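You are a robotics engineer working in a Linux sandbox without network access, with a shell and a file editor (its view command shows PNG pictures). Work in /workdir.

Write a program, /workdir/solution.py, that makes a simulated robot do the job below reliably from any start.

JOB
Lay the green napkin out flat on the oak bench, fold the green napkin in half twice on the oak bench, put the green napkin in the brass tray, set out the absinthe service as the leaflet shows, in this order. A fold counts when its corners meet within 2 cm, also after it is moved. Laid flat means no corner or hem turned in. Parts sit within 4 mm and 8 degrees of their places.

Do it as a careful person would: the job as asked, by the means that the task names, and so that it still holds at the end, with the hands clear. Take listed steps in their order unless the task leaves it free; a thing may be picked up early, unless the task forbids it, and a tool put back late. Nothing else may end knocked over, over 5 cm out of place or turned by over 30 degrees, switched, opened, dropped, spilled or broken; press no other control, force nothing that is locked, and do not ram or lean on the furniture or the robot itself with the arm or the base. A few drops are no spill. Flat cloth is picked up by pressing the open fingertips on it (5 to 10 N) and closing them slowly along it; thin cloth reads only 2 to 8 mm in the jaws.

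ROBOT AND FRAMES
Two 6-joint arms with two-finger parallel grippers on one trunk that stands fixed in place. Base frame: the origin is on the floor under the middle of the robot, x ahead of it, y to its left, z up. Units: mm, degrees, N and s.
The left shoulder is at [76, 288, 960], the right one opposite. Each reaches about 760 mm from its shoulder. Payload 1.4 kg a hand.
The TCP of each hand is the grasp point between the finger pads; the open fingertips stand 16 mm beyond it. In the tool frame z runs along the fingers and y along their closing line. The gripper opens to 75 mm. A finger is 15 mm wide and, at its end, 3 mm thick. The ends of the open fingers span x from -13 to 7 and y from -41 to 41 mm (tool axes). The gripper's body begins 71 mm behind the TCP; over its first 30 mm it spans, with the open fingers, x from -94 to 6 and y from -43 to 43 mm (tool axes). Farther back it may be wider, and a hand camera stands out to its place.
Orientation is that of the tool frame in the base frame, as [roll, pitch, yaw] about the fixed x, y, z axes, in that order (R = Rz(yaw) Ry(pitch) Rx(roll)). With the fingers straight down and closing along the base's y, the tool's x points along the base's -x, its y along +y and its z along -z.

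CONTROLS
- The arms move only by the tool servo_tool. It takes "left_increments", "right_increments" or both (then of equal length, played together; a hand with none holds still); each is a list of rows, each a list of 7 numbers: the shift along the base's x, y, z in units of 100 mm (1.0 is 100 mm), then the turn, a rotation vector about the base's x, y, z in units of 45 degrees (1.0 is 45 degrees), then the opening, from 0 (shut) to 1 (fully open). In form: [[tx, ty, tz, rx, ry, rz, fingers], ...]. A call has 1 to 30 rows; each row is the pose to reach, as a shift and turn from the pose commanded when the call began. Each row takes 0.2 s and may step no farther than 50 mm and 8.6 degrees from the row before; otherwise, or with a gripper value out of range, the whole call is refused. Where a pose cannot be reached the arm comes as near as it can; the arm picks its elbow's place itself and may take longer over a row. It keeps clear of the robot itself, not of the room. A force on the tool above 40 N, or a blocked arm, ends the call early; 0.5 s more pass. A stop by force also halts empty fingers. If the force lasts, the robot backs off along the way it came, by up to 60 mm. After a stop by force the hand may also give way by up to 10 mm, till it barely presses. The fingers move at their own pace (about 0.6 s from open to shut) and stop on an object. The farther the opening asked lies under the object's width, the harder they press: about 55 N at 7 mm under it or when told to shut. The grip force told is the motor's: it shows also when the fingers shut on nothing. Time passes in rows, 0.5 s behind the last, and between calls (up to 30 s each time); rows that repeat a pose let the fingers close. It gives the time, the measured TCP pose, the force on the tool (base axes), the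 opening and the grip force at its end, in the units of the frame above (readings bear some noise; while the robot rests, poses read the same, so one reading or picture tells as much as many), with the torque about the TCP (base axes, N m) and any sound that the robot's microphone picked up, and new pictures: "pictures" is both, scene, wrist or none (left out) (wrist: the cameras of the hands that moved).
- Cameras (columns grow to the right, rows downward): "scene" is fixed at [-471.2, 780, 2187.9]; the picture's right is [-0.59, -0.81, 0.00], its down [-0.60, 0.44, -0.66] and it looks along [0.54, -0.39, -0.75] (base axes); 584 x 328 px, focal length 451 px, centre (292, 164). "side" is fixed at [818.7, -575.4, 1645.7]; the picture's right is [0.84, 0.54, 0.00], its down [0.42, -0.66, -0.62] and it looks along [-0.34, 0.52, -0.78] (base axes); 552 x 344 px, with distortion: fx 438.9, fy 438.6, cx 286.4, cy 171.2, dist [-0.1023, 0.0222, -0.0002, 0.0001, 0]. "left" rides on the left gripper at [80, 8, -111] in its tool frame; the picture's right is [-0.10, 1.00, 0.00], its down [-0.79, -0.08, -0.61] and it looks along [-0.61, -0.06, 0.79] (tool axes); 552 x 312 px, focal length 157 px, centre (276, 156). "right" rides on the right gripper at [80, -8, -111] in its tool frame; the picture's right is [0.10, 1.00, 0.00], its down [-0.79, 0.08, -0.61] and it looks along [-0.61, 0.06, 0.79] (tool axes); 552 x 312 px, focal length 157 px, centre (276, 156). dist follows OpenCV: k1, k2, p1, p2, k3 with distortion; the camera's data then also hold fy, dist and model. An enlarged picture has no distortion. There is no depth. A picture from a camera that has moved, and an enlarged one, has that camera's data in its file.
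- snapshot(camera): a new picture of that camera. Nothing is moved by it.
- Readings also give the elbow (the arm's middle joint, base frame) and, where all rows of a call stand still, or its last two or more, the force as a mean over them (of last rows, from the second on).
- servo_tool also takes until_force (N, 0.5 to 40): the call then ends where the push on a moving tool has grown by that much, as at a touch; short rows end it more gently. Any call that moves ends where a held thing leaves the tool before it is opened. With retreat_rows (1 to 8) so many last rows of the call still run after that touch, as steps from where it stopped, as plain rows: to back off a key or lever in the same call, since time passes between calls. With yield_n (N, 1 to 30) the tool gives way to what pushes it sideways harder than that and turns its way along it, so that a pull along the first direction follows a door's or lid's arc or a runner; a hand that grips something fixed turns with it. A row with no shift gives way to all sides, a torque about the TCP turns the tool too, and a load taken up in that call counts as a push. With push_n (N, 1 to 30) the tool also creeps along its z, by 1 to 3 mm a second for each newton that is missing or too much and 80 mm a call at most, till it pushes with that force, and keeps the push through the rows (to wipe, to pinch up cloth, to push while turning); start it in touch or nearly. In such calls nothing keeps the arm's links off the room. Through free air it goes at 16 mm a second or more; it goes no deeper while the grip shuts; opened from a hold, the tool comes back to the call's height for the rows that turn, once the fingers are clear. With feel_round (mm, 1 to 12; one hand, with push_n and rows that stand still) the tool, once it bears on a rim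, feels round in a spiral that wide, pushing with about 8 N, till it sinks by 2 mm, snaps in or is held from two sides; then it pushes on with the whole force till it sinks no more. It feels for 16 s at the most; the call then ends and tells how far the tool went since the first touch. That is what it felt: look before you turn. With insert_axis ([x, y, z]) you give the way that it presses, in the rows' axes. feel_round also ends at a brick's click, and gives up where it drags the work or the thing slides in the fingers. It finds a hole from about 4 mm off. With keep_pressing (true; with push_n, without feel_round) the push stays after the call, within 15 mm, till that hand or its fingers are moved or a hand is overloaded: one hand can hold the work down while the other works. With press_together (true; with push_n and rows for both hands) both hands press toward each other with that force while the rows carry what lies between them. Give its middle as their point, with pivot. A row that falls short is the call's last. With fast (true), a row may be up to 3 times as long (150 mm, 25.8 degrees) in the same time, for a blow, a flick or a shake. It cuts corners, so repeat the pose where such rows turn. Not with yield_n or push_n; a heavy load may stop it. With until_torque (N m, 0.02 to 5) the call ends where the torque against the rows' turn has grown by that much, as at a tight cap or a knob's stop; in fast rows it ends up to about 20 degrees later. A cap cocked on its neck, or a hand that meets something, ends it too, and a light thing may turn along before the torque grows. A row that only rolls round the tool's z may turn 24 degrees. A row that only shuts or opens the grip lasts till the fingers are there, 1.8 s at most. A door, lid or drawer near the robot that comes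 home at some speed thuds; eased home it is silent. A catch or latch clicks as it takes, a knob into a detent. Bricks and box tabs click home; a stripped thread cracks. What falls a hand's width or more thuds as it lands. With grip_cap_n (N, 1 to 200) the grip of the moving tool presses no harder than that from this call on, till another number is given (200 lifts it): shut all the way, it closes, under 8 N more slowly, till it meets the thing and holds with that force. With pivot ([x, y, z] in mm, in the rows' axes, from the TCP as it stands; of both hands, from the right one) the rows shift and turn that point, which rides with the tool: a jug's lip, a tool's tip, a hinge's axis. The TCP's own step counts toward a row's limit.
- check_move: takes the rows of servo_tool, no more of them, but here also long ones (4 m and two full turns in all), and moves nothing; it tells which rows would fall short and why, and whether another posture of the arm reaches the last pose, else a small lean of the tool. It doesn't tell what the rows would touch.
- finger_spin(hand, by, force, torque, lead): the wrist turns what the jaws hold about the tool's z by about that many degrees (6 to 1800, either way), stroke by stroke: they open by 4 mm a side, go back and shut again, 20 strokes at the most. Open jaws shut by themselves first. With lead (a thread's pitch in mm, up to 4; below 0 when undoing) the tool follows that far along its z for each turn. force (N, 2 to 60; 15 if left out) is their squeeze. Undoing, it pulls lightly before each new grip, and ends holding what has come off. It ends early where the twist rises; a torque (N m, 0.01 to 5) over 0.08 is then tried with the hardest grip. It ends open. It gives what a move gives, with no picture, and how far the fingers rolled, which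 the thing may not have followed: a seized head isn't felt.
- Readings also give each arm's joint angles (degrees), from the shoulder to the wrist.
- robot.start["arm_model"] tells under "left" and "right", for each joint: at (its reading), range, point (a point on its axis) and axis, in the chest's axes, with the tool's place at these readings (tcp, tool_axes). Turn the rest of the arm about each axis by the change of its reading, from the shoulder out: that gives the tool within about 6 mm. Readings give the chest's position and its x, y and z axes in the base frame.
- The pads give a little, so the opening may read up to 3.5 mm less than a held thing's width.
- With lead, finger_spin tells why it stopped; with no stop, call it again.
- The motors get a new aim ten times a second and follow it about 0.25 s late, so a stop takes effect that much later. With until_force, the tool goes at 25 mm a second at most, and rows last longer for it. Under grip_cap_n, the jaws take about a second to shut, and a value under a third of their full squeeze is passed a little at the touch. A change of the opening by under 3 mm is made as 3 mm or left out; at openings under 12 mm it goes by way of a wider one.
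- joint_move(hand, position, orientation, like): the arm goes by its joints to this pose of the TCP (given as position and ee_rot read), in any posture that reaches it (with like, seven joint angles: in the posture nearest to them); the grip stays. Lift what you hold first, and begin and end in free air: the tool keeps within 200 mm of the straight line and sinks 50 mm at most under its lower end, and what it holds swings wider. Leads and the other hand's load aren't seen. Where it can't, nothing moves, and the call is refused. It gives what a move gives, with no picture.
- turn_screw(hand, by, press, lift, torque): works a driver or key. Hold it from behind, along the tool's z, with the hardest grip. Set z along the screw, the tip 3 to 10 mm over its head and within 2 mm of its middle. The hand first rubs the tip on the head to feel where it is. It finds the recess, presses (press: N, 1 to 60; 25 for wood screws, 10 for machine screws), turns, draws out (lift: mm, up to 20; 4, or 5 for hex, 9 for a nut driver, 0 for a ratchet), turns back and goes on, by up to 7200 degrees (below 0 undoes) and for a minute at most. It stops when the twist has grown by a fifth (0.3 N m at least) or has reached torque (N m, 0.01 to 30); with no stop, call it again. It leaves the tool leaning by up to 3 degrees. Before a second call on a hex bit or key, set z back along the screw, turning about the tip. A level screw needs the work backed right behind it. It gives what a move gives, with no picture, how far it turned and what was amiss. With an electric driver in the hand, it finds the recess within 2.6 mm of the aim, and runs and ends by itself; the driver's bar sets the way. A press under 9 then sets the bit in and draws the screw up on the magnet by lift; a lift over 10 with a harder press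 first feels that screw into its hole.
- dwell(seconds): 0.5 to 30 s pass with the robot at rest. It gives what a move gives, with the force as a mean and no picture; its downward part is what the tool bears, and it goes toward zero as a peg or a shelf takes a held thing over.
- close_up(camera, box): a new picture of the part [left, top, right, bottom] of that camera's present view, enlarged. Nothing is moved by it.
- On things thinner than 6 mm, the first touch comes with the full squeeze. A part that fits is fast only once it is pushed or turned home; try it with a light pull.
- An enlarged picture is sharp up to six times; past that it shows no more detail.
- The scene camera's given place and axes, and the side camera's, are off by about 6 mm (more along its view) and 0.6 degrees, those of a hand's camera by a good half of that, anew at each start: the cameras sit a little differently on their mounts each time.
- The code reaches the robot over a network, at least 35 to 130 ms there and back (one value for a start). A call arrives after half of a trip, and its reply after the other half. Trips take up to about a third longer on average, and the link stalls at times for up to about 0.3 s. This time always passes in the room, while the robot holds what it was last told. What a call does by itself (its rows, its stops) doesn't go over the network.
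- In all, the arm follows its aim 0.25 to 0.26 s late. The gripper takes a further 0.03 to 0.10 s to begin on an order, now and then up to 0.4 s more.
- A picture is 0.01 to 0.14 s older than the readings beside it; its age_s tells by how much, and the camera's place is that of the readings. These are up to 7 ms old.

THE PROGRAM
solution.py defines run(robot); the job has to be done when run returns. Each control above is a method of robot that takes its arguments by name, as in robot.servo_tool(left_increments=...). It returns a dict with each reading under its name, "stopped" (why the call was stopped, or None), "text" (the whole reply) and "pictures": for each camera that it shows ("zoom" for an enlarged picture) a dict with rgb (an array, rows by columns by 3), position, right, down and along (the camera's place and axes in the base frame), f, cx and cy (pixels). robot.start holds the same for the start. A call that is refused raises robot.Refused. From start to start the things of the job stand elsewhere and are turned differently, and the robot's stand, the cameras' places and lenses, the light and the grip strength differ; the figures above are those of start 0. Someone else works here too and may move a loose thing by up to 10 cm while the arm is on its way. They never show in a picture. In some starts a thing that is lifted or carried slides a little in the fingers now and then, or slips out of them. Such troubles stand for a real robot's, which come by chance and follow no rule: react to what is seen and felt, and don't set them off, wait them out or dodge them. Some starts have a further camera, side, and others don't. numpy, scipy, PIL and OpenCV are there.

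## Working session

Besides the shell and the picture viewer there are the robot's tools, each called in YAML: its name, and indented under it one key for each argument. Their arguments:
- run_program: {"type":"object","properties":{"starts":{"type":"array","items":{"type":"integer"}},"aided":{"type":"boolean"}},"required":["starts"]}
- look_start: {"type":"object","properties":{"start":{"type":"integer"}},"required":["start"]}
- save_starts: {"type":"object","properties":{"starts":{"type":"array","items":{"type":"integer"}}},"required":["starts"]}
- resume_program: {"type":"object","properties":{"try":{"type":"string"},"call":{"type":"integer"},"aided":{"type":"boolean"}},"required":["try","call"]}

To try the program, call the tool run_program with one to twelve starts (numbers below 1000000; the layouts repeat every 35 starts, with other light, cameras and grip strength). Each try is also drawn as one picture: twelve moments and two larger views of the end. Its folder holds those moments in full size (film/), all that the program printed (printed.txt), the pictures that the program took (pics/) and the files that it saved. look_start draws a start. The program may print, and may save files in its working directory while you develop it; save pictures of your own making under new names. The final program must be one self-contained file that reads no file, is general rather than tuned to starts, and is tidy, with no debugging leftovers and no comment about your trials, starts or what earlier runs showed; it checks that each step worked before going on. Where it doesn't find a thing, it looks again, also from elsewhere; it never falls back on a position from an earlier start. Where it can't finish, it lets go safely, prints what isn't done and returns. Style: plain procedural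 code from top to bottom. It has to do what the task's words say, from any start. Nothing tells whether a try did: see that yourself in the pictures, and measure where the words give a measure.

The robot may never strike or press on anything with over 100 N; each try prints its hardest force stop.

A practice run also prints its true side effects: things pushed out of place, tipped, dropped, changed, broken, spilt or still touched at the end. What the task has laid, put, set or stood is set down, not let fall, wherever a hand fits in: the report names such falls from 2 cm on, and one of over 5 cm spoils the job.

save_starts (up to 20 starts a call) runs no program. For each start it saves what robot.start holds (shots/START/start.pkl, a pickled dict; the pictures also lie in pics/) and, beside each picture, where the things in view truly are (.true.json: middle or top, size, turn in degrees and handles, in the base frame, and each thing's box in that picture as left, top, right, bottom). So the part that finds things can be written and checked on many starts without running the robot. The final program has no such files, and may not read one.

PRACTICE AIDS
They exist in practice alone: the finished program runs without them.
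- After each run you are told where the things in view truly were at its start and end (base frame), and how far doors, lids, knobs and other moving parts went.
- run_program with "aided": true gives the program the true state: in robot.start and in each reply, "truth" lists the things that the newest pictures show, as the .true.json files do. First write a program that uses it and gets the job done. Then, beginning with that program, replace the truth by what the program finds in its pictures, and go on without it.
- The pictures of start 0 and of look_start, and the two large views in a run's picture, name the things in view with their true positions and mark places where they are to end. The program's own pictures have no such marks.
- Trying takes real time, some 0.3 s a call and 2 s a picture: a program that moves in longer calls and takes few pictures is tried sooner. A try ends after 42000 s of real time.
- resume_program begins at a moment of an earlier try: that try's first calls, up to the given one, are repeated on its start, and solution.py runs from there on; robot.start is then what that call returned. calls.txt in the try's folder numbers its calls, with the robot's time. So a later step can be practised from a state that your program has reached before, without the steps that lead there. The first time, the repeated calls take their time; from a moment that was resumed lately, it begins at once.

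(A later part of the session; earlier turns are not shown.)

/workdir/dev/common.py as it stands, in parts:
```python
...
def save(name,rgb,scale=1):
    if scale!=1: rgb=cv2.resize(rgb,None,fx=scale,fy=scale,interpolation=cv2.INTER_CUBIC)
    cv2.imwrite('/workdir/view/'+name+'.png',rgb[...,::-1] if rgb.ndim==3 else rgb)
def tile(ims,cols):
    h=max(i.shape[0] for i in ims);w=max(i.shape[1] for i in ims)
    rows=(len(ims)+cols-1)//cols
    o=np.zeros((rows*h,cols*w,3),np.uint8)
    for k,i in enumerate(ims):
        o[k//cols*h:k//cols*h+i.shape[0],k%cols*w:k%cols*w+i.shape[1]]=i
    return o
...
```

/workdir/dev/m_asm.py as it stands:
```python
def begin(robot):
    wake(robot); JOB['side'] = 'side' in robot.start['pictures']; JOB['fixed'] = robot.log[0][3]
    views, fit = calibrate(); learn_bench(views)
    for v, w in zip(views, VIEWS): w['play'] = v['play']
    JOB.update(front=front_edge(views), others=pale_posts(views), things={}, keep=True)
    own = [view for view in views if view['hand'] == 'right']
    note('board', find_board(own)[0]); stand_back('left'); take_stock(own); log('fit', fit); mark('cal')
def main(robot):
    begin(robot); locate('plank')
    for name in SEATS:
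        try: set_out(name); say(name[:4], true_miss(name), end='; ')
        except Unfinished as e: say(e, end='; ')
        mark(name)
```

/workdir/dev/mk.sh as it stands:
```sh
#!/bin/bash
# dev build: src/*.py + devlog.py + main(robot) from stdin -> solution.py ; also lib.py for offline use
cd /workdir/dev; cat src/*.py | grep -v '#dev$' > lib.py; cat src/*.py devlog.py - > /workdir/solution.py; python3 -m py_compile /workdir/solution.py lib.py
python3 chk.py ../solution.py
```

```bash
cd /workdir/dev; cat src/22_scene.py; cat fake.py; ls /workdir; ./mk.sh < m_asm.py; df -h /workdir | tail -1
```

```text
# ---------------------------------------------------------------- seeing the bench

TRAY = (250.0, 250.0)
TRAY_RIM, BOARD_TOP, PLANK_TOP = 757.0, 744.0, 760.0


def tones(rgb):
    """Lightness, greenness and blueness, each on a scale of logarithms."""
    red, green, blue = np.moveaxis(np.log(rgb + 6.0), -1, 0)
    return np.stack([green, green - red, blue - green], -1)


def level_tones(views, grid):
    """The middling tones that these views show on a level, counted from those of the bench; NaN where none sees it."""
    stack = np.array([np.where((seen(view, grid) & (length(grid - view["place"]) < 2.2 * (view["place"][2] - BENCH)))[..., None],
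                               tones(sample(view["rgb"].astype(np.float32), project(view, grid))) - JOB["bench"][view["hand"]], np.nan) for view in views])
    count = np.isfinite(stack).sum(0)
    return np.take_along_axis(np.sort(stack, 0), np.maximum(count - 1, 0)[None] // 2, 0)[0]


def learn_bench(views):
    """Notes the tones in which each hand's camera shows the bench."""
    grid = level_grid((280, -150), (680, 350), 8, BENCH)
    JOB["bench"] = {hand: np.median(np.concatenate([tones(sample(view["rgb"], project(view, grid)))[seen(view, grid)]
                                                    for view in views if view["hand"] == hand]), axis=0) for hand in SIDE}


def find_rectangle(evidence, grid, size, yaws, band=12.0):
    """The middle and heading of the rectangle with the most evidence inside its edges and the least outside them, and its score up to 1."""
    cell = grid[1, 0, 0] - grid[0, 0, 0]
    reach = cell * np.ceil((np.hypot(*size) / 2 + band) / cell)
    offsets = level_grid([-reach] * 2, [reach + cell / 2] * 2, cell, 0)
    best = -1, None, None
    for yaw in yaws:
        inside = (np.array(size) / 2 - abs(offsets @ along(np.array([yaw, yaw + 90])).T)).min(-1)
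        pattern = (np.clip(inside / cell, -1, 1) * np.clip(1 - abs(inside) / band, 0, 1)).astype(np.float32)
        scores = cv2.filter2D(np.nan_to_num(evidence - 0.5).astype(np.float32), -1, pattern / abs(pattern).sum() * 2, borderType=cv2.BORDER_CONSTANT)
        if scores.max() > best[0]:
            best = scores.max(), grid[np.unravel_index(scores.argmax(), scores.shape)], yaw
    return best[1], best[2], best[0]


def pin_rectangle(views, evidence, size, z, low, high, yaws):
    """Finds a rectangle coarsely on this part of a level, then finely. `evidence` tells from tones how much they look like it."""
    grid = level_grid(low, high, 4.0, z)
    middle, yaw, _ = find_rectangle(evidence(level_tones(views, grid)), grid, size, yaws, 24)
    grid = level_grid(middle - np.hypot(*size) / 2 - 25, middle + np.hypot(*size) / 2 + 25, 1.5, z)
    return find_rectangle(evidence(level_tones(views, grid)), grid, size, yaw + np.arange(-4, 4.1, 0.5), 9)


def ramp(value, low, high):
    return np.clip((value - low) / (high - low), 0, 1)


def find_tray(views):
    return pin_rectangle(views, lambda t: ramp(t[..., 2], -0.25, -0.55), TRAY, TRAY_RIM, (100, 0), (720, 850), range(0, 90, 4))


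def front_edge(views):
    """How far ahead the bench begins."""
    grid = level_grid((60, -100), (330, 300), 2.0, BENCH)
    dark = np.median(np.nan_to_num(level_tones(views, grid)[..., 0], nan=-1), axis=1) < -0.6
    return grid[np.nonzero(dark)[0].max(initial=0), 0, 0] + 1


def pale_posts(views):
    """Posts on the grey and white things that stand on the left and far parts of the bench."""
    grid = level_grid((330, 0), (900, 860), 10.0, BENCH + 10)
    tone = level_tones(views, grid)
    pale = ndimage.binary_opening((tone[..., 2] > 0.17) & (tone[..., 1] < 0.5) & (tone[..., 0] > -1.3), np.ones((3, 3)))
    return [(*point[:2], 25, 850) for point in grid[::3, ::3][(ndimage.binary_dilation(pale) & ~ndimage.binary_erosion(pale, iterations=2))[::3, ::3]]]


"""kinematic dry run: S = fake.load(); r = fake.Robot(S, n)"""
import numpy as np, types, os, common, traceback
from scipy.spatial.transform import Rotation
def load():
    os.makedirs('/tmp/dry', exist_ok=True); os.chdir('/tmp/dry'); os.system('rm -f /tmp/dry/*')
    S = types.ModuleType('S'); exec(compile(open('/workdir/solution.py').read(), '/workdir/solution.py', 'exec'), S.__dict__); return S
class Robot:
    Refused = ValueError
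    def __init__(s, S, n):
        s.S = S; s.start = common.start(n); s.start['truth'] = list(common.truth(n).values()); s.t = 0
        s.pose = {h: S.read_pose(h, s.start) for h in S.SIDE}; s.open = {h: 75. for h in S.SIDE}; s.thick = {h: 2. for h in S.SIDE}; s.limit = 0
    def reply(s, **kw):
        r = dict(t=round(s.t), stopped=None, text='', pictures={}); r.update(kw)
        for h, (p, R) in s.pose.items():
            r.update({h + '_position': p.tolist(), h + '_ee_rot': Rotation.from_matrix(R).as_euler('xyz', True).tolist(), h + '_joint angles': np.insert(s.S.joints(h, p, R), 2, 0).tolist(),
                      h + '_opening': max(s.thick[h], s.open[h]), h + '_gripper_force': 55 * (s.open[h] < s.thick[h]), h + '_force': [0, 0, 0], h + '_ft_torque': [0, 0, 0]})
        return r
    def servo_tool(s, **kw):
        S = s.S; p0 = dict(s.pose); hs = [h for h in S.SIDE if h + '_increments' in kw]; room = lee = 99
        for k in range(len(kw[hs[0] + '_increments'])):
            s.t += .2
            for h in hs:
                row = np.array(kw[h + '_increments'][k]); s.pose[h] = p0[h][0] + 100 * row[:3], S.turn(45 * row[3:6]) @ p0[h][1]; s.open[h] = 75 * row[6]; lee = min(lee, S.leeway(h, *s.pose[h]))
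            room = min(room, S.clearance(s.pose))
        if room < s.limit or lee < 1.2: print(f'   ! room {room:.0f} leeway {lee:.0f}', hs, '<'.join(f.name + ':' + str(f.lineno) for f in traceback.extract_stack()[::-1][5:9]), {h: s.pose[h][0].round() for h in hs})
        return s.reply()
    def dwell(s, **kw): return s.reply()
    def snapshot(s, camera, name=None): return s.reply(pictures={name or camera: dict(rgb=np.zeros((312, 552, 3), np.uint8), f=156.8, cx=276, cy=156, position=[0, 0, 0])})
    def close_up(s, camera, box): return s.snapshot(camera, 'zoom')
__pycache__
dev
pics
runs
shots
solution.py
start0
view
UNDEFINED h in top 2301
UNDEFINED lift in unpinch 2309
/dev/vda        252G  4.2G   77G   6% /
```

run_program:
  starts: [315,316]
  aided: true

```text
start 315: the program ran to its end; ended at 520 s after 282 calls; force stops 0; side effects: none; picture: runs/090_start315/film.png
truly, at the start (base frame, mm): green napkin middle [499.0, 104.0, 758.0], its own corners [[436.0, 115.0, 736.0], [488.0, -4.0, 736.0], [492.0, 109.0, 806.0], [510.0, 226.0, 736.0]], 18% lying open; oak bench top [587.0, 220.0, 735.0], turned -90.0 degrees; linen tray top [439.0, 413.0, 739.0], turned -93.0 degrees; walnut serving plank middle [515.0, -259.0, 766.0], turned -91.0 degrees; reservoir glass middle [247.0, -173.0, 789.0], turned 176.0 degrees; small carafe middle [411.0, -188.0, 800.0], turned -63.0 degrees; absinthe miniature middle [394.0, -285.0, 784.0], turned -148.0 degrees; dripper bowl middle [282.0, -248.0, 756.0], turned -173.0 degrees; absinthe sugar cube middle [304.0, -149.0, 752.0], turned -151.0 degrees; carafe stopper middle [294.0, -391.0, 759.0], turned 71.0 degrees; stirrer middle [369.0, -371.0, 803.0], turned -91.0 degrees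; absinthe board middle [401.0, -258.0, 753.0], turned -91.0 degrees
truly, at the end (base frame, mm): green napkin middle [499.0, 104.0, 758.0], its own corners [[436.0, 115.0, 736.0], [488.0, -4.0, 736.0], [492.0, 109.0, 806.0], [510.0, 226.0, 736.0]], 18% lying open; oak bench top [587.0, 220.0, 735.0], turned -90.0 degrees; walnut serving plank middle [516.0, -259.0, 766.0], turned -91.0 degrees; reservoir glass middle [516.0, -181.0, 797.0], turned 178.0 degrees; small carafe middle [516.0, -253.0, 808.0], turned -63.0 degrees; absinthe miniature middle [514.0, -312.0, 792.0], turned -147.0 degrees; dripper bowl middle [515.0, -181.0, 843.0], turned -153.0 degrees; absinthe sugar cube middle [511.0, -178.0, 842.0], turned -179.0 degrees; carafe stopper middle [516.0, -254.0, 866.0], turned 71.0 degrees; stirrer middle [541.0, -420.0, 739.0], turned 99.0 degrees; absinthe board middle [401.0, -258.0, 753.0], turned -91.0 degrees; brass tray middle [439.0, 413.0, 746.0], turned -93.0 degrees; small wooden bin middle [753.0, -331.0, 772.0], turned -85.0 degrees
glas [-1 -1  2]t0; cara [-1  0  2]t0; mini [-1  0  2]t0; bowl [ 0  1 -4]t0; cube [-4  3  0]t0y2; stop [ 0 -1 -1]t0; stir [ 27 -63 -32]t87;

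start 316: the program ran to its end; ended at 563 s after 293 calls; force stops 0; side effects: none; picture: runs/090_start316/film.png
truly, at the start (base frame, mm): green napkin middle [500.0, 104.0, 758.0], its own corners [[436.0, 114.0, 736.0], [488.0, -4.0, 736.0], [503.0, 129.0, 802.0], [514.0, 226.0, 738.0]], 18% lying open; oak bench top [587.0, 220.0, 735.0], turned -90.0 degrees; linen tray top [410.0, 353.0, 739.0], turned -89.0 degrees; walnut serving plank middle [507.0, -250.0, 766.0], turned -87.0 degrees; reservoir glass middle [394.0, -168.0, 789.0], turned 99.0 degrees; small carafe middle [385.0, -253.0, 800.0], turned 84.0 degrees; absinthe miniature middle [268.0, -318.0, 784.0], turned -67.0 degrees; dripper bowl middle [312.0, -176.0, 756.0], turned -87.0 degrees; absinthe sugar cube middle [438.0, -240.0, 752.0], turned 80.0 degrees; carafe stopper middle [432.0, -322.0, 759.0], turned -102.0 degrees; stirrer middle [368.0, -372.0, 804.0], turned -87.0 degrees; absinthe board middle [392.0, -256.0, 753.0], turned -87.0 degrees; brass tray middle [410.0, 353.0, 746.0], turned -89.0 degrees
truly, at the end (base frame, mm): green napkin middle [500.0, 104.0, 758.0], its own corners [[436.0, 114.0, 736.0], [488.0, -4.0, 736.0], [503.0, 129.0, 802.0], [514.0, 226.0, 738.0]], 18% lying open; oak bench top [587.0, 220.0, 735.0], turned -90.0 degrees; linen tray top [410.0, 353.0, 739.0], turned -89.0 degrees; walnut serving plank middle [507.0, -250.0, 766.0], turned -87.0 degrees; reservoir glass middle [510.0, -174.0, 801.0], turned 101.0 degrees; small carafe middle [505.0, -245.0, 808.0], turned 87.0 degrees; absinthe miniature middle [509.0, -302.0, 792.0], turned -65.0 degrees; dripper bowl middle [521.0, -176.0, 845.0], turned -86.0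 degrees; absinthe sugar cube middle [526.0, -178.0, 843.0], turned 132.0 degrees; carafe stopper middle [505.0, -246.0, 867.0], turned -99.0 degrees; stirrer middle [510.0, -347.0, 821.0], turned -82.0 degrees; absinthe board middle [392.0, -256.0, 753.0], turned -87.0 degrees; brass tray middle [410.0, 353.0, 746.0], turned -89.0 degrees; small wooden bin middle [767.0, -314.0, 772.0], turned -94.0 degrees
glas [ 6 -2 -1]t13; cara [-2 -1  2]t0; mini [-1  0  2]t0; bowl [11 -2 -6]t13; cube [ 5 -2  3]t13y39; stop [ 0 -1 -1]t1; stir [-2  1  2]t3;
```

```bash
cd /workdir; cat runs/090_start315/dev.txt | cut -c1-190
```

```text
stock glas [3.1 0.4 0.8] t0/0 [0.53] cara [ 2.9  3.8 -0.2] t0/0 [0.5, 0.37] mini [4.9 1.7 2.6] t0/0 [0.61, 0.31] bowl [ 3.2 -0.4 -0.3] t0/0 [0.83, 0.41] cube [ 1.6  1.  -1. ] t0/0 [0.59, 0.2
fit 0.9051532652154598
== mark cal call 49 t=93.6 real 95
examine plank [5.3 3.5 2. ] t0/0 0.52
examine glass [ 2.1 -0.8  1.5] t1/0 0.60
== plan glass 5 right lean 20 body->-120 cam->-120 q=[ 31.  -7. 149.  20.  81. -27.] right lean 20 body->-120 cam->-120 q=[ 13.  41.  55.  70.  75. -46.] 949
over #60 t=122.5 right p=[ 246.4 -178.3  867.7] miss=[-0.1  0.1  0.2] r=0.2 F=[0.0, 0.8, 1.3] open=75.1 gf=0.0
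   seen [0. 1. 0.] 0.47 3d [ 0.1  1.2 -0.3]
at #61 t=125.1 right p=[ 246.9 -178.2  824.5] miss=[ 0.4 -0.8  0.5] r=0.2 F=[-0.9, 0.4, 0.8] open=75.1 gf=0.2
shut #63 t=128.5 right p=[ 246.9 -177.6  824.5] miss=[ 0.3 -0.2  0.5] r=0.4 F=[0.5, -1.1, 5.1] open=56.5 gf=16.9
   held [-0.8  0.7  0.5] 0.5 0.51 [ 2.4  5.9 -0. ] t0/0
   base [-1.9  1.9 -0. ] 0.54 [4.4 5.5 2. ] t0/0
   hover [0.8 0.1 0.5] 0.2
   TRUE glass hover [ 0  0 17]t0
   down [-0.1 -0.7  0.5]
down #73 t=148.3 right p=[ 514.9 -181.6  831.2] miss=[-0.1 -0.6  1.5] r=0.2 F=[0.0, -1.4, 7.0] open=56.5 gf=17.0
   TRUE glass down [-1 -1  2]t0
open #76 t=151.7 right p=[ 516.1 -180.3  830.9] miss=[1.1 0.8 1.3] r=0.4 F=[0.9, -0.7, -0.3] open=65.5 gf=0.1
seated? glass [2.5 0.7 0.9] 2.4 0.44 0.47
   TRUE glass end [-1 -1  2]t0
== mark glass call 82 t=161.2 real 158
examine carafe [3.1 3.7 1.5] t0/0 0.67
== plan carafe 5 right lean 20 body->-150 cam->-150 q=[ 17.  18. 113.  30.  86. -12.] right lean 20 body->-149 cam->-149 q=[  5.  35.  58.  69.  82. -24.] 980
over #89 t=172.8 right p=[ 409.2 -186.8  889.6] miss=[-0.2  0.5  0.1] r=0.2 F=[-0.6, -0.4, 0.8] open=45.2 gf=0.0
   seen [-1.   0.4  0. ] 0.45 3d [-0.4  0.9 -0.9]
at #90 t=175.3 right p=[ 408.4 -186.3  855.1] miss=[-0.   0.6  0.2] r=0.2 F=[0.2, -0.9, 1.6] open=45.2 gf=0.1
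shut #92 t=179.1 right p=[ 408.  -186.2  854.2] miss=[-0.4  0.8 -0.8] r=0.4 F=[-1.0, 0.0, 1.3] open=25.8 gf=22.2
   held [-0.1 -0.7  2.3] 0.8 0.46 [ 5.   5.5 -1. ] t1/0
   base [-0.5 -0.9 -0.3] 0.55 [4.3 5.1 2.3] t0/0
   hover [ 0.8 -1.3  1. ] 0.3
   hover [ 0.1 -0.6 -0.5] 0.0
   TRUE carafe hover [-1 -1 17]t1
   down [-0.2  0.7 -0.4]
down #105 t=205.1 right p=[ 512.  -251.4  862.1] miss=[0.1 0.6 0.6] r=0.2 F=[0.2, -0.4, 3.5] open=25.8 gf=21.4
   TRUE carafe down [-1  0  2]t1
open #108 t=208.3 right p=[ 513.  -252.2  862.9] miss=[ 1.  -0.2  1.3] r=0.3 F=[2.5, 0.0, 0.0] open=34.8 gf=0.0
seated? carafe [1.2 0.5 0.5] 1.2 0.46 0.42
   TRUE carafe end [-1  0  2]t0
== mark carafe call 114 t=218.4 real 214
examine miniature [6.3 2.9 0.7] t0/0 0.61
== plan miniature 1 right lean 20 body->-180 cam->-180 q=[  3.  15. 124.  20.  91.   3.] right lean 20 body->-180 cam->-180 q=[-1. 35. 84. 41. 90. -1.] 870
over #121 t=231.4 right p=[ 395.2 -281.5  856.6] miss=[ 0.7  0.6 -0.1] r=0.2 F=[-0.7, -0.3, -0.8] open=34.8 gf=0.0
   seen [-0.8  0.2  0. ] 0.48 3d [-0.8  0.2  0. ]
at #122 t=233.9 right p=[ 393.8 -282.2  825.5] miss=[ 0.1 -0.4  0.3] r=0.2 F=[-0.2, -0.9, 1.0] open=34.8 gf=0.2
shut #124 t=237.4 right p=[ 393.4 -282.5  825.1] miss=[-0.3 -0.7 -0. ] r=0.4 F=[-0.5, -0.1, 2.4] open=15.9 gf=16.5
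   held [-0.6  0.4 -0.1] 0.2 0.52 [5.2 4.5 0.7] t0/0
   base [ 0.8 -0.4 -1.9] 0.52 [4.9 4.5 2. ] t0/0
   hover [-0.4 -0.1  0.6] 0.1
   TRUE miniature hover [ 0  1 16]t0
   down [ 4.5 -0.5  9.4]
down #132 t=249.2 right p=[ 517.  -307.   840.8] miss=[ 3.  -0.5 10.2] r=1.1 F=[-0.8, 0.5, 6.6] open=15.7 gf=16.8
   TRUE miniature down [0 1 9]t4
   held [ 6.2  0.  -2.2] 5.7 0.5 [6.7 4.4 1.8] t6/6
   base [0.9 0.2 1.2] 0.5 [5.  4.7 3.2] t0/0
   hover [ 0.1  0.3 -0.3] 0.2
   TRUE miniature hover [ 0  0 17]t0
   down [-1.4 -1.3 -0.4]
down #140 t=258.6 right p=[ 512.6 -307.4  832.1] miss=[-1.2 -1.1  0.6] r=0.3 F=[-0.6, 0.1, 3.0] open=15.9 gf=16.7
   TRUE miniature down [-1  0  2]t0
open #143 t=262.0 right p=[ 512.5 -305.2  830.7] miss=[-1.2  1.1 -0.8] r=0.5 F=[0.1, -0.3, 0.6] open=24.9 gf=0.1
seated? miniature [-0.8  0.4  0.2] 0.6 0.54 0.36
   TRUE miniature end [-1  0  2]t0
== mark miniature call 149 t=274.8 real 271
examine bowl [ 2.3 -0.1  3. ] t4/0 0.71
== plan bowl 2 right lean 20 body->120 cam->120 q=[ 18.  10. 146.  19. 110.  77.] right lean 20 body->135 cam->135 q=[ 17.  43.  64.  63. 108.  61.] 893
over #156 t=290.3 right p=[ 281.3 -243.3  802.7] miss=[ 0.2 -0.2 -0.3] r=0.1 F=[0.1, -0.2, 0.8] open=75.1 gf=0.0
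   seen [1.  2.4 0. ] 0.54 3d [0.1 3.9 2.2]
at #157 t=292.8 right p=[ 282.1 -240.4  772.5] miss=[-0.   0.3  0. ] r=0.1 F=[0.3, -0.3, 2.0] open=75.1 gf=0.0
shut #159 t=296.5 right p=[ 281.8 -240.3  771.9] miss=[-0.3  0.4 -0.5] r=0.2 F=[0.4, -1.2, 1.9] open=55.4 gf=16.4
   held [-5.1  0.   6. ] 3.7 0.45 [ 5.2  2.1 -0.9] t4/0
   base [ 3.1 -5.4 -6.7] 0.42 [ 7.2  1.6 -6.5] t0/0
   hover [1.7 0.6 2.1] 0.3
   hover [ 0.6 -0.3  0.8] 0.2
   TRUE bowl hover [ 2 -1  6]t4
   down [-1.5  0.8  0.4]
down #170 t=318.4 right p=[ 513.  -172.1  859.1] miss=[-1.4  0.7  1.5] r=0.4 F=[-0.8, -0.2, 3.6] open=55.1 gf=16.0
   TRUE bowl down [ 1  0 -4]t1
open #173 t=321.6 right p=[ 514.6 -172.9  859.3] miss=[ 0.2 -0.2  1.6] r=0.2 F=[-2.6, -0.6, 0.2] open=64.1 gf=0.1
seated? bowl [  2.   -0.4 -17. ] 5.9 0.51 0.48
   TRUE bowl end [ 0  1 -4]t0
== mark bowl call 179 t=331.0 real 326
examine cube [ 3.9  1.7 -2.6] t0/0 0.71
== plan cube 15 right lean 10 body->-59 cam->121 q=[ 18.  29. 127.  26.  80.  77.] right lean 10 body->-90 cam->90 q=[ 7. 46. 57. 76. 80. 96.] 918
over #186 t=344.3 right p=[ 306.7 -146.8  788.9] miss=[-0.3 -0.9 -0.4] r=0.5 F=[0.4, -0.8, 0.3] open=33.1 gf=0.0
   seen [-0.6 -0.4  0. ] 0.53 3d [-0.3 -0.8 -1.3]
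at #187 t=346.6 right p=[ 305.9 -145.8  763.2] miss=[-0.6  0.5  0.4] r=0.2 F=[0.5, -0.2, 1.3] open=33.1 gf=0.1
shut #189 t=350.3 right p=[ 305.2 -145.8  762.7] miss=[-1.3  0.5 -0. ] r=0.3 F=[-0.8, 0.4, 1.7] open=15.7 gf=6.6
   held [-1.1  5.3  0.6] 1.5 0.41 [ 7.3  4.5 -3.4] t1/0
   base [ -1.8   3.1 -10.4] 0.64 [2.4 7.9 6.8] t0/0
   hover [0.3 0.1 0. ] 0.1
   TRUE cube hover [-5  4 15]t2y0
   down [-0.6 -2.4 -3.9]
down #197 t=363.5 right p=[ 511.4 -172.2  859.1] miss=[-0.6 -2.1 -2.9] r=0.7 F=[0.5, -0.2, 1.8] open=15.7 gf=6.6
   TRUE cube down [-6  2  6]t1y0
open #200 t=366.9 right p=[ 513.2 -169.9  862. ] miss=[ 1.2  0.2 -0. ] r=0.2 F=[-2.5, -0.8, 0.2] open=24.9 gf=0.1
seated? cube [-3.5  4.4 -1.7] 0.6 0.51 0.47
   TRUE cube end [-4  3  0]t0y2
== mark cube call 206 t=378.1 real 377
examine stopper [ 6.  -1.3  3.4] t1/0 0.70
== plan stopper 1 right lean 20 body->120 cam->120 q=[-18.  11. 146.   8. 103.  40.] right lean 20 body->120 cam->120 q=[  9.  41.  62.  69. 109.  67.] 919
over #213 t=391.4 right p=[ 296.9 -386.5  809.8] miss=[-0.4  0.9 -0.1] r=0.2 F=[-0.3, -0.2, 1.9] open=46.7 gf=0.2
   seen [0.6 1.  0. ] 0.46 3d [ 1.5 -0.4 -1.7]
at #214 t=393.8 right p=[ 297.  -385.7  774.8] miss=[-0.9  0.7 -0.6] r=0.3 F=[0.3, -0.2, 0.5] open=46.7 gf=0.0
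shut #216 t=397.8 right p=[ 295.3 -385.5  773.7] miss=[-2.6  0.9 -1.7] r=0.3 F=[-0.4, 0.5, 0.2] open=27.0 gf=22.4
   held [-5.8  0.1  6.5] 6.6 0.52 [ 6.5 -0.2 -2.3] t7/9
   base [  3.8  -8.9 -12.1] 0.39 [  8.9  -4.  -10.7] t0/0
   hover [-0.6  0.5  0.9] 0.3
   TRUE stopper hover [ 0 -2  8]t4
   down [ 1.7 -1.9  7.6]
down #226 t=416.9 right p=[ 514.9 -242.5  877.6] miss=[ 1.4 -1.7  8.5] r=0.8 F=[-0.3, 1.6, 11.2] open=26.7 gf=26.9
   TRUE stopper down [ 1 -2 -1]t2
   held [-0.5  0.3 -0.2] 0.6 0.53 [ 8.6 -1.1 -0.1] t1/3
   base [ 2.6 -1.4  3.7] 0.38 [10.5 -5.3 -7. ] t0/0
   hover [0.  0.7 0.2] 0.4
   TRUE stopper hover [ 3 -4 11]t2
   down [ 6.3 -6.1  5.8]
down #235 t=428.6 right p=[ 521.1 -247.   878.3] miss=[ 5.6 -5.2  6. ] r=2.5 F=[-1.4, 1.1, 6.2] open=26.7 gf=27.1
   TRUE stopper down [ 4 -5  1]t5
open #238 t=432.0 right p=[ 514.7 -241.5  870.9] miss=[-0.8  0.3 -1.4] r=0.3 F=[-0.2, 0.2, 0.1] open=35.7 gf=0.0
seated? stopper [ 2.1 -0.6 -0.5] 4.0 0.42 0.36
   TRUE stopper end [ 0 -1 -1]t0
== mark stopper call 244 t=442.6 real 446
examine stirrer [11.7 -0.2  2.7] t6/2 0.63
== plan stirrer 1 right lean 26 body->-165 cam->-165 q=[-16.   5. 128.  25.  77. -29.] right lean 20 body->-165 cam->-165 q=[ -8.  34.  70.  57.  82. -22.] 934
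over #251 t=456.7 right p=[ 370.2 -374.2  897.4] miss=[ 0.1 -0.1  0.1] r=0.2 F=[0.0, 0.8, 0.8] open=31.0 gf=0.1
   seen [-0.8  0.8  0. ] 0.32 3d [-1.9  0.4  1. ]
at #252 t=459.2 right p=[ 369.6 -373.8  862.8] miss=[ 0.4 -0.5  0.9] r=0.5 F=[-0.3, -1.0, 1.2] open=31.0 gf=0.0
shut #254 t=463.3 right p=[ 369.  -372.8  861.6] miss=[-0.3  0.5 -0.3] r=0.5 F=[-0.3, 0.8, 0.2] open=11.9 gf=18.7
   held [-14.5   2.4  16.6] 1.4 0.37 [27.3 12.  -9.1] t1/5
   base [ 2.   1.1 -5.7] 0.52 @[ 523 -352  758] t0
   hover [-0.1  1.6 -0.5] 0.2
   hover [-1.5 -0.7 -3.6] 0.3
   hover [-2.3 -1.1 -0.6] 0.4
   hover [ 0.8  0.6 -0.9] 0.2
   TRUE stirrer hover [-18  -7  40]t6
   down [-4.8 -0.6 -5.9]
down #273 t=504.9 right p=[ 499.5 -361.2  879.3] miss=[-2.7 -0.6 -4.6] r=0.9 F=[-0.2, 0.5, 1.1] open=11.9 gf=19.2
   TRUE stirrer down [-22  -6   1]t7
open #276 t=508.4 right p=[ 503.  -359.8  885. ] miss=[0.7 0.9 1.1] r=0.3 F=[0.4, 0.1, -0.6] open=20.9 gf=0.0
seated? stirrer [-10.1   8.7   5.3] 3.0 0.08 0.53
   TRUE stirrer end [ 27 -63 -32]t87
== mark stirrer call 282 t=519.8 real 516
```

```bash
cd /workdir; grep -v -E '^(over|at|shut|open)' runs/090_start316/dev.txt | cut -c1-150 | head -40; cat dev/sp.py
```

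```text
stock glas [5.1 0.  0.6] t0/0 [0.57] cara [-68.   75.8 -36.1] t0/0 [0.45, 0.45, 0.18] mini [ 6.5 -1.5 -0.1] t0/0 [0.67, 0.27] bowl [ 6.7 -0.6 -3.7] t0
fit 0.9133006935944512
== mark cal call 49 t=92.2 real 94
examine plank [ 5.1 -1.3  0.2] t0/0 0.52
examine glass [ 5.9 -1.  -1.4] t0/0 0.64
== plan glass 1 right lean 20 body->-165 cam->-165 q=[ 21.  20. 119.  21.  92.   6.] right lean 20 body->-162 cam->-162 q=[16. 36. 83. 41. 89. -2.] 86
   seen [0.6 1.4 0. ] 0.43 3d [0.4 1.2 0.2]
   held [-0.5 -0.5  0.1] 0.3 0.49 [ 7.5  1.6 -1.5] t0/0
   base [0.4 2.1 0.4] 0.57 [5.7 0.9 0.6] t0/0
   hover [-1.3 -0.4 -1.9] 0.3
   hover [0.7 0.2 1.8] 0.2
   TRUE glass hover [-1 -1 18]t1
   down [11.5  2.2  6. ]
down #76 t=149.2 right p=[ 510.5 -171.9  834.2] miss=[8.5 1.3 6.7] r=2.3 F=[0.4, 0.1, 3.6] open=56.4 gf=16.3
   TRUE glass down [ 2 -1  5]t9
   held [13.9  1.1 -6.8] 11.9 0.5 [ 6.9  1.9 -0. ] t12/12
   base [0.7 0.9 1.3] 0.59 [6.3 1.8 1.8] t0/0
   hover [-0.8  0.1 -0.6] 0.2
   TRUE glass hover [-1 -1 17]t1
   down [10.7  2.3  4.6]
down #86 t=164.7 right p=[ 510.9 -171.6  832.7] miss=[7.9 1.8 5.3] r=2.1 F=[0.9, -0.9, 2.0] open=56.4 gf=16.1
   TRUE glass down [3 0 4]t8
seated? glass [-1.4  0.5  4.9] 12.8 0.45 0.43
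   TRUE glass end [ 6 -2 -1]t13
== mark glass call 95 t=179.2 real 181
examine carafe [-66.   73.2 -14.7] t3/0 0.37
stock glas [14.  -0.1 -3. ] t0/13 [0.47] cara [ 6.5  0.1 -1.7] t0/0 [0.49, 0.37] mini [ 7.4 -1.3  1.7] t0/0 [0.62, 0.31] bowl [ 7.  -0.8 -3.7] t0/0 [0
examine carafe [ 4.9 -0.8  0.5] t1/0 0.66
== plan carafe 1 right lean 20 body->180 cam->180 q=[  9.  11. 123.  27.  93.   8.] right lean 20 body->-177 cam->-177 q=[ 7. 33. 81. 47. 91.  4.] 899
   seen [-0.6  0.4  0. ] 0.49 3d [ 0.6  0.5 -1.3]
   held [-0.9 -0.4  2.5] 0.4 0.47 [ 7.2  0.9 -1.5] t0/0
   base [-1.   0.6  0.2] 0.54 [ 5.6  0.4 -0. ] t0/0
   hover [ 0.3  0.3 -0.5] 0.2
   TRUE carafe hover [-1 -1 15]t0
   down [-0.6 -1.   0.7]
down #131 t=252.2 right p=[ 503.7 -244.6  861.2] miss=[-0.  -0.5  1.7] r=0.4 F=[-0.6, -1.1, 7.0] open=25.7 gf=20.5
   TRUE carafe down [-2 -1  2]t0
seated? carafe [-1.4 -0.5  0.7] 0.3 0.43 0.43
   TRUE carafe end [-2 -1  2]t0
== mark carafe call 140 t=267.4 real 259
import sys
from common import *
cols=int(sys.argv[1]); w=int(sys.argv[2]); fs=[]
for a in sys.argv[3:]:
    run,_,sl=a.partition('@'); fs+=eval("sorted(glob.glob(f'/workdir/runs/{run}*/s0*.png'))["+(sl or ':')+"]")
ims=[cv2.imread(f)[...,::-1] for f in fs]
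save('z',tile([cv2.resize(i,(w,int(w*i.shape[0]/i.shape[1])),interpolation=cv2.INTER_AREA) for i in ims],cols))
```

```bash
cd /workdir/dev; cat > kk.py <<'E'
import sys
from common import *
cols=int(sys.argv[1]); w=int(sys.argv[2]); fs=[]
for a in sys.argv[3:]:
    run,_,sl=a.partition('@'); d=glob.glob(f'/workdir/runs/{run}*')[0]
    for s in sl.split(','):
        if s[0] in 'sv': fs+=[f'{d}/{s[0]}{int(s[1:]):04d}.png']
        elif ':' in s: fs+=eval("sorted(glob.glob(d+'/k*.jpg'))["+s+"]")
        else: fs+=[f'{d}/k{int(s):03d}.jpg']
ims=[cv2.imread(f)[...,::-1] for f in fs]
h=int(w*.75)
def fit(i):
    k=min(w/i.shape[1],h/i.shape[0]); j=cv2.resize(i,None,fx=k,fy=k,interpolation=cv2.INTER_AREA)[:h,:w]; o=np.zeros((h,w,3),np.uint8); o[:j.shape[0],:j.shape[1]]=j; return o
os.system('rm -f /workdir/view/z.png')
save('z',tile([fit(i) for i in ims],cols))
E
grep -n import common.py; ls ../runs/090_start315 | tr '\n' ' ' | sed 's/v0[0-9]*.png //g'; python3 kk.py 4 400 090_start315@4:10,s72,s74 090_start316@s75,s77,7,8
```

```text
1:import pickle,json,glob,os,numpy as np,cv2
calls.txt dev.txt film film.png k000.jpg k001.jpg k002.jpg k003.jpg k004.jpg k005.jpg k006.jpg k007.jpg k008.jpg k009.jpg k010.jpg k011.jpg k012.jpg k013.jpg k014.jpg k015.jpg k016.jpg k017.jpg k018.jpg k019.jpg k020.jpg k021.jpg k022.jpg k023.jpg k024.jpg k025.jpg k026.jpg k027.jpg k028.jpg k029.jpg k030.jpg k031.jpg k032.jpg k033.jpg k034.jpg k035.jpg k036.jpg k037.jpg k038.jpg k039.jpg k040.jpg k041.jpg k042.jpg k043.jpg k044.jpg k045.jpg k046.jpg k047.jpg k048.jpg k049.jpg k050.jpg k051.jpg k052.jpg k053.jpg k054.jpg log.pkl pics printed.txt s0072.png s0074.png s0104.png s0106.png s0131.png s0133.png s0139.png s0141.png s0169.png s0171.png s0196.png s0198.png s0225.png s0227.png s0234.png s0236.png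 s0272.png s0274.png solution.py 
```

View /workdir/view/z.png

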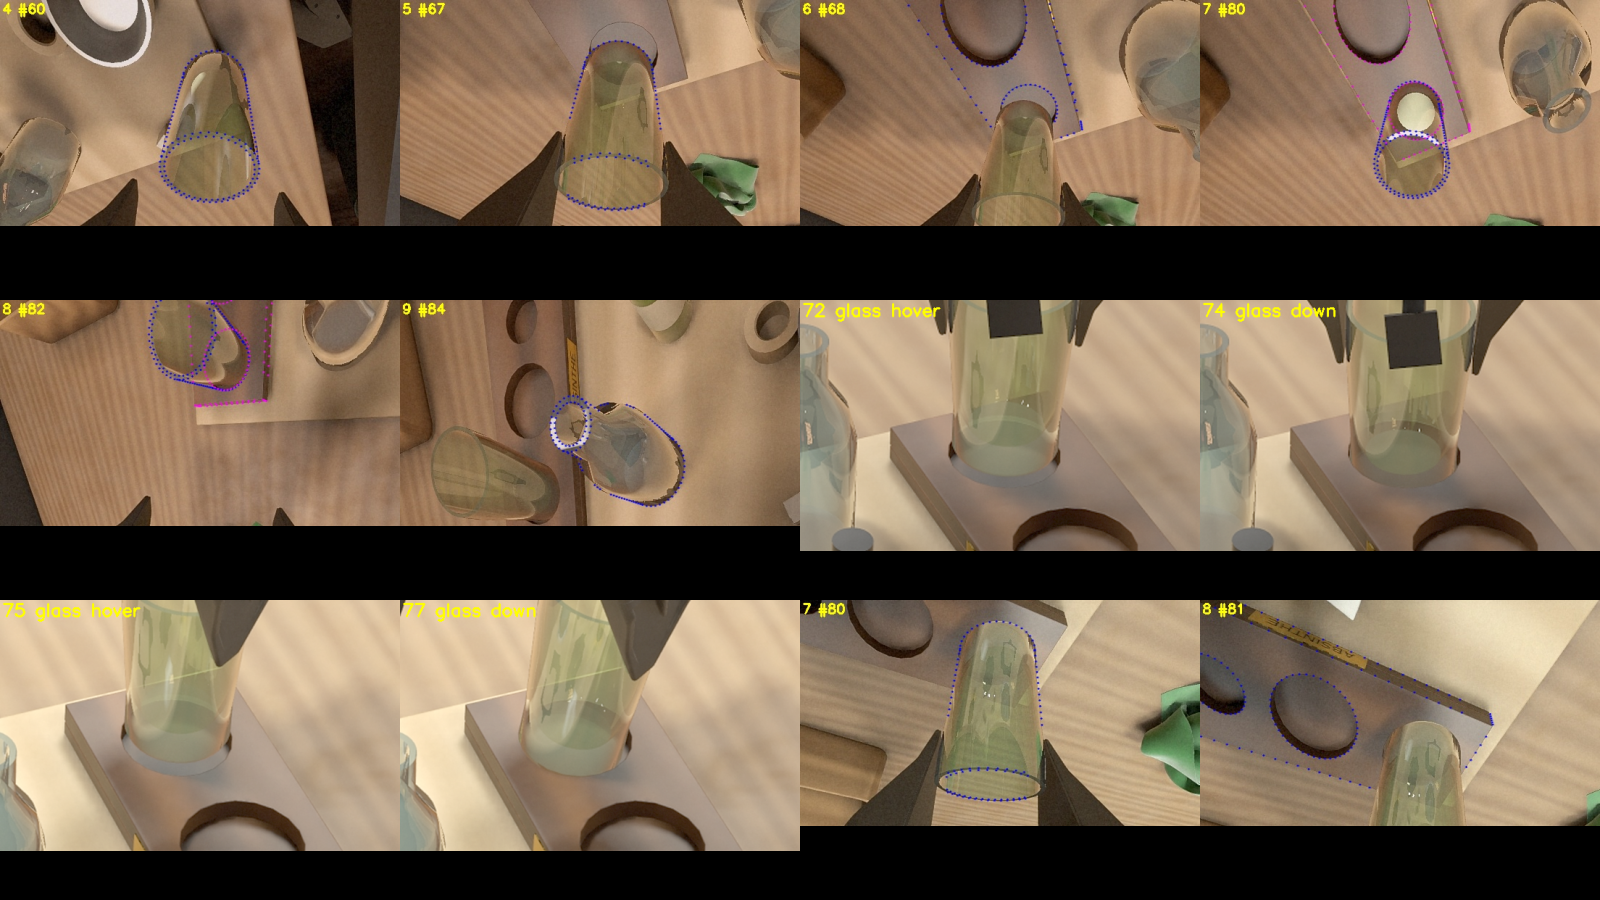

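```bash
cd /workdir/dev; sed -i 's/h=int(w\*.75)/h=int(w*.57)/' kk.py; python3 kk.py 3 520 090_start315@25:30,32:35,39:42,48:51,52
```

```text
(no output)
```

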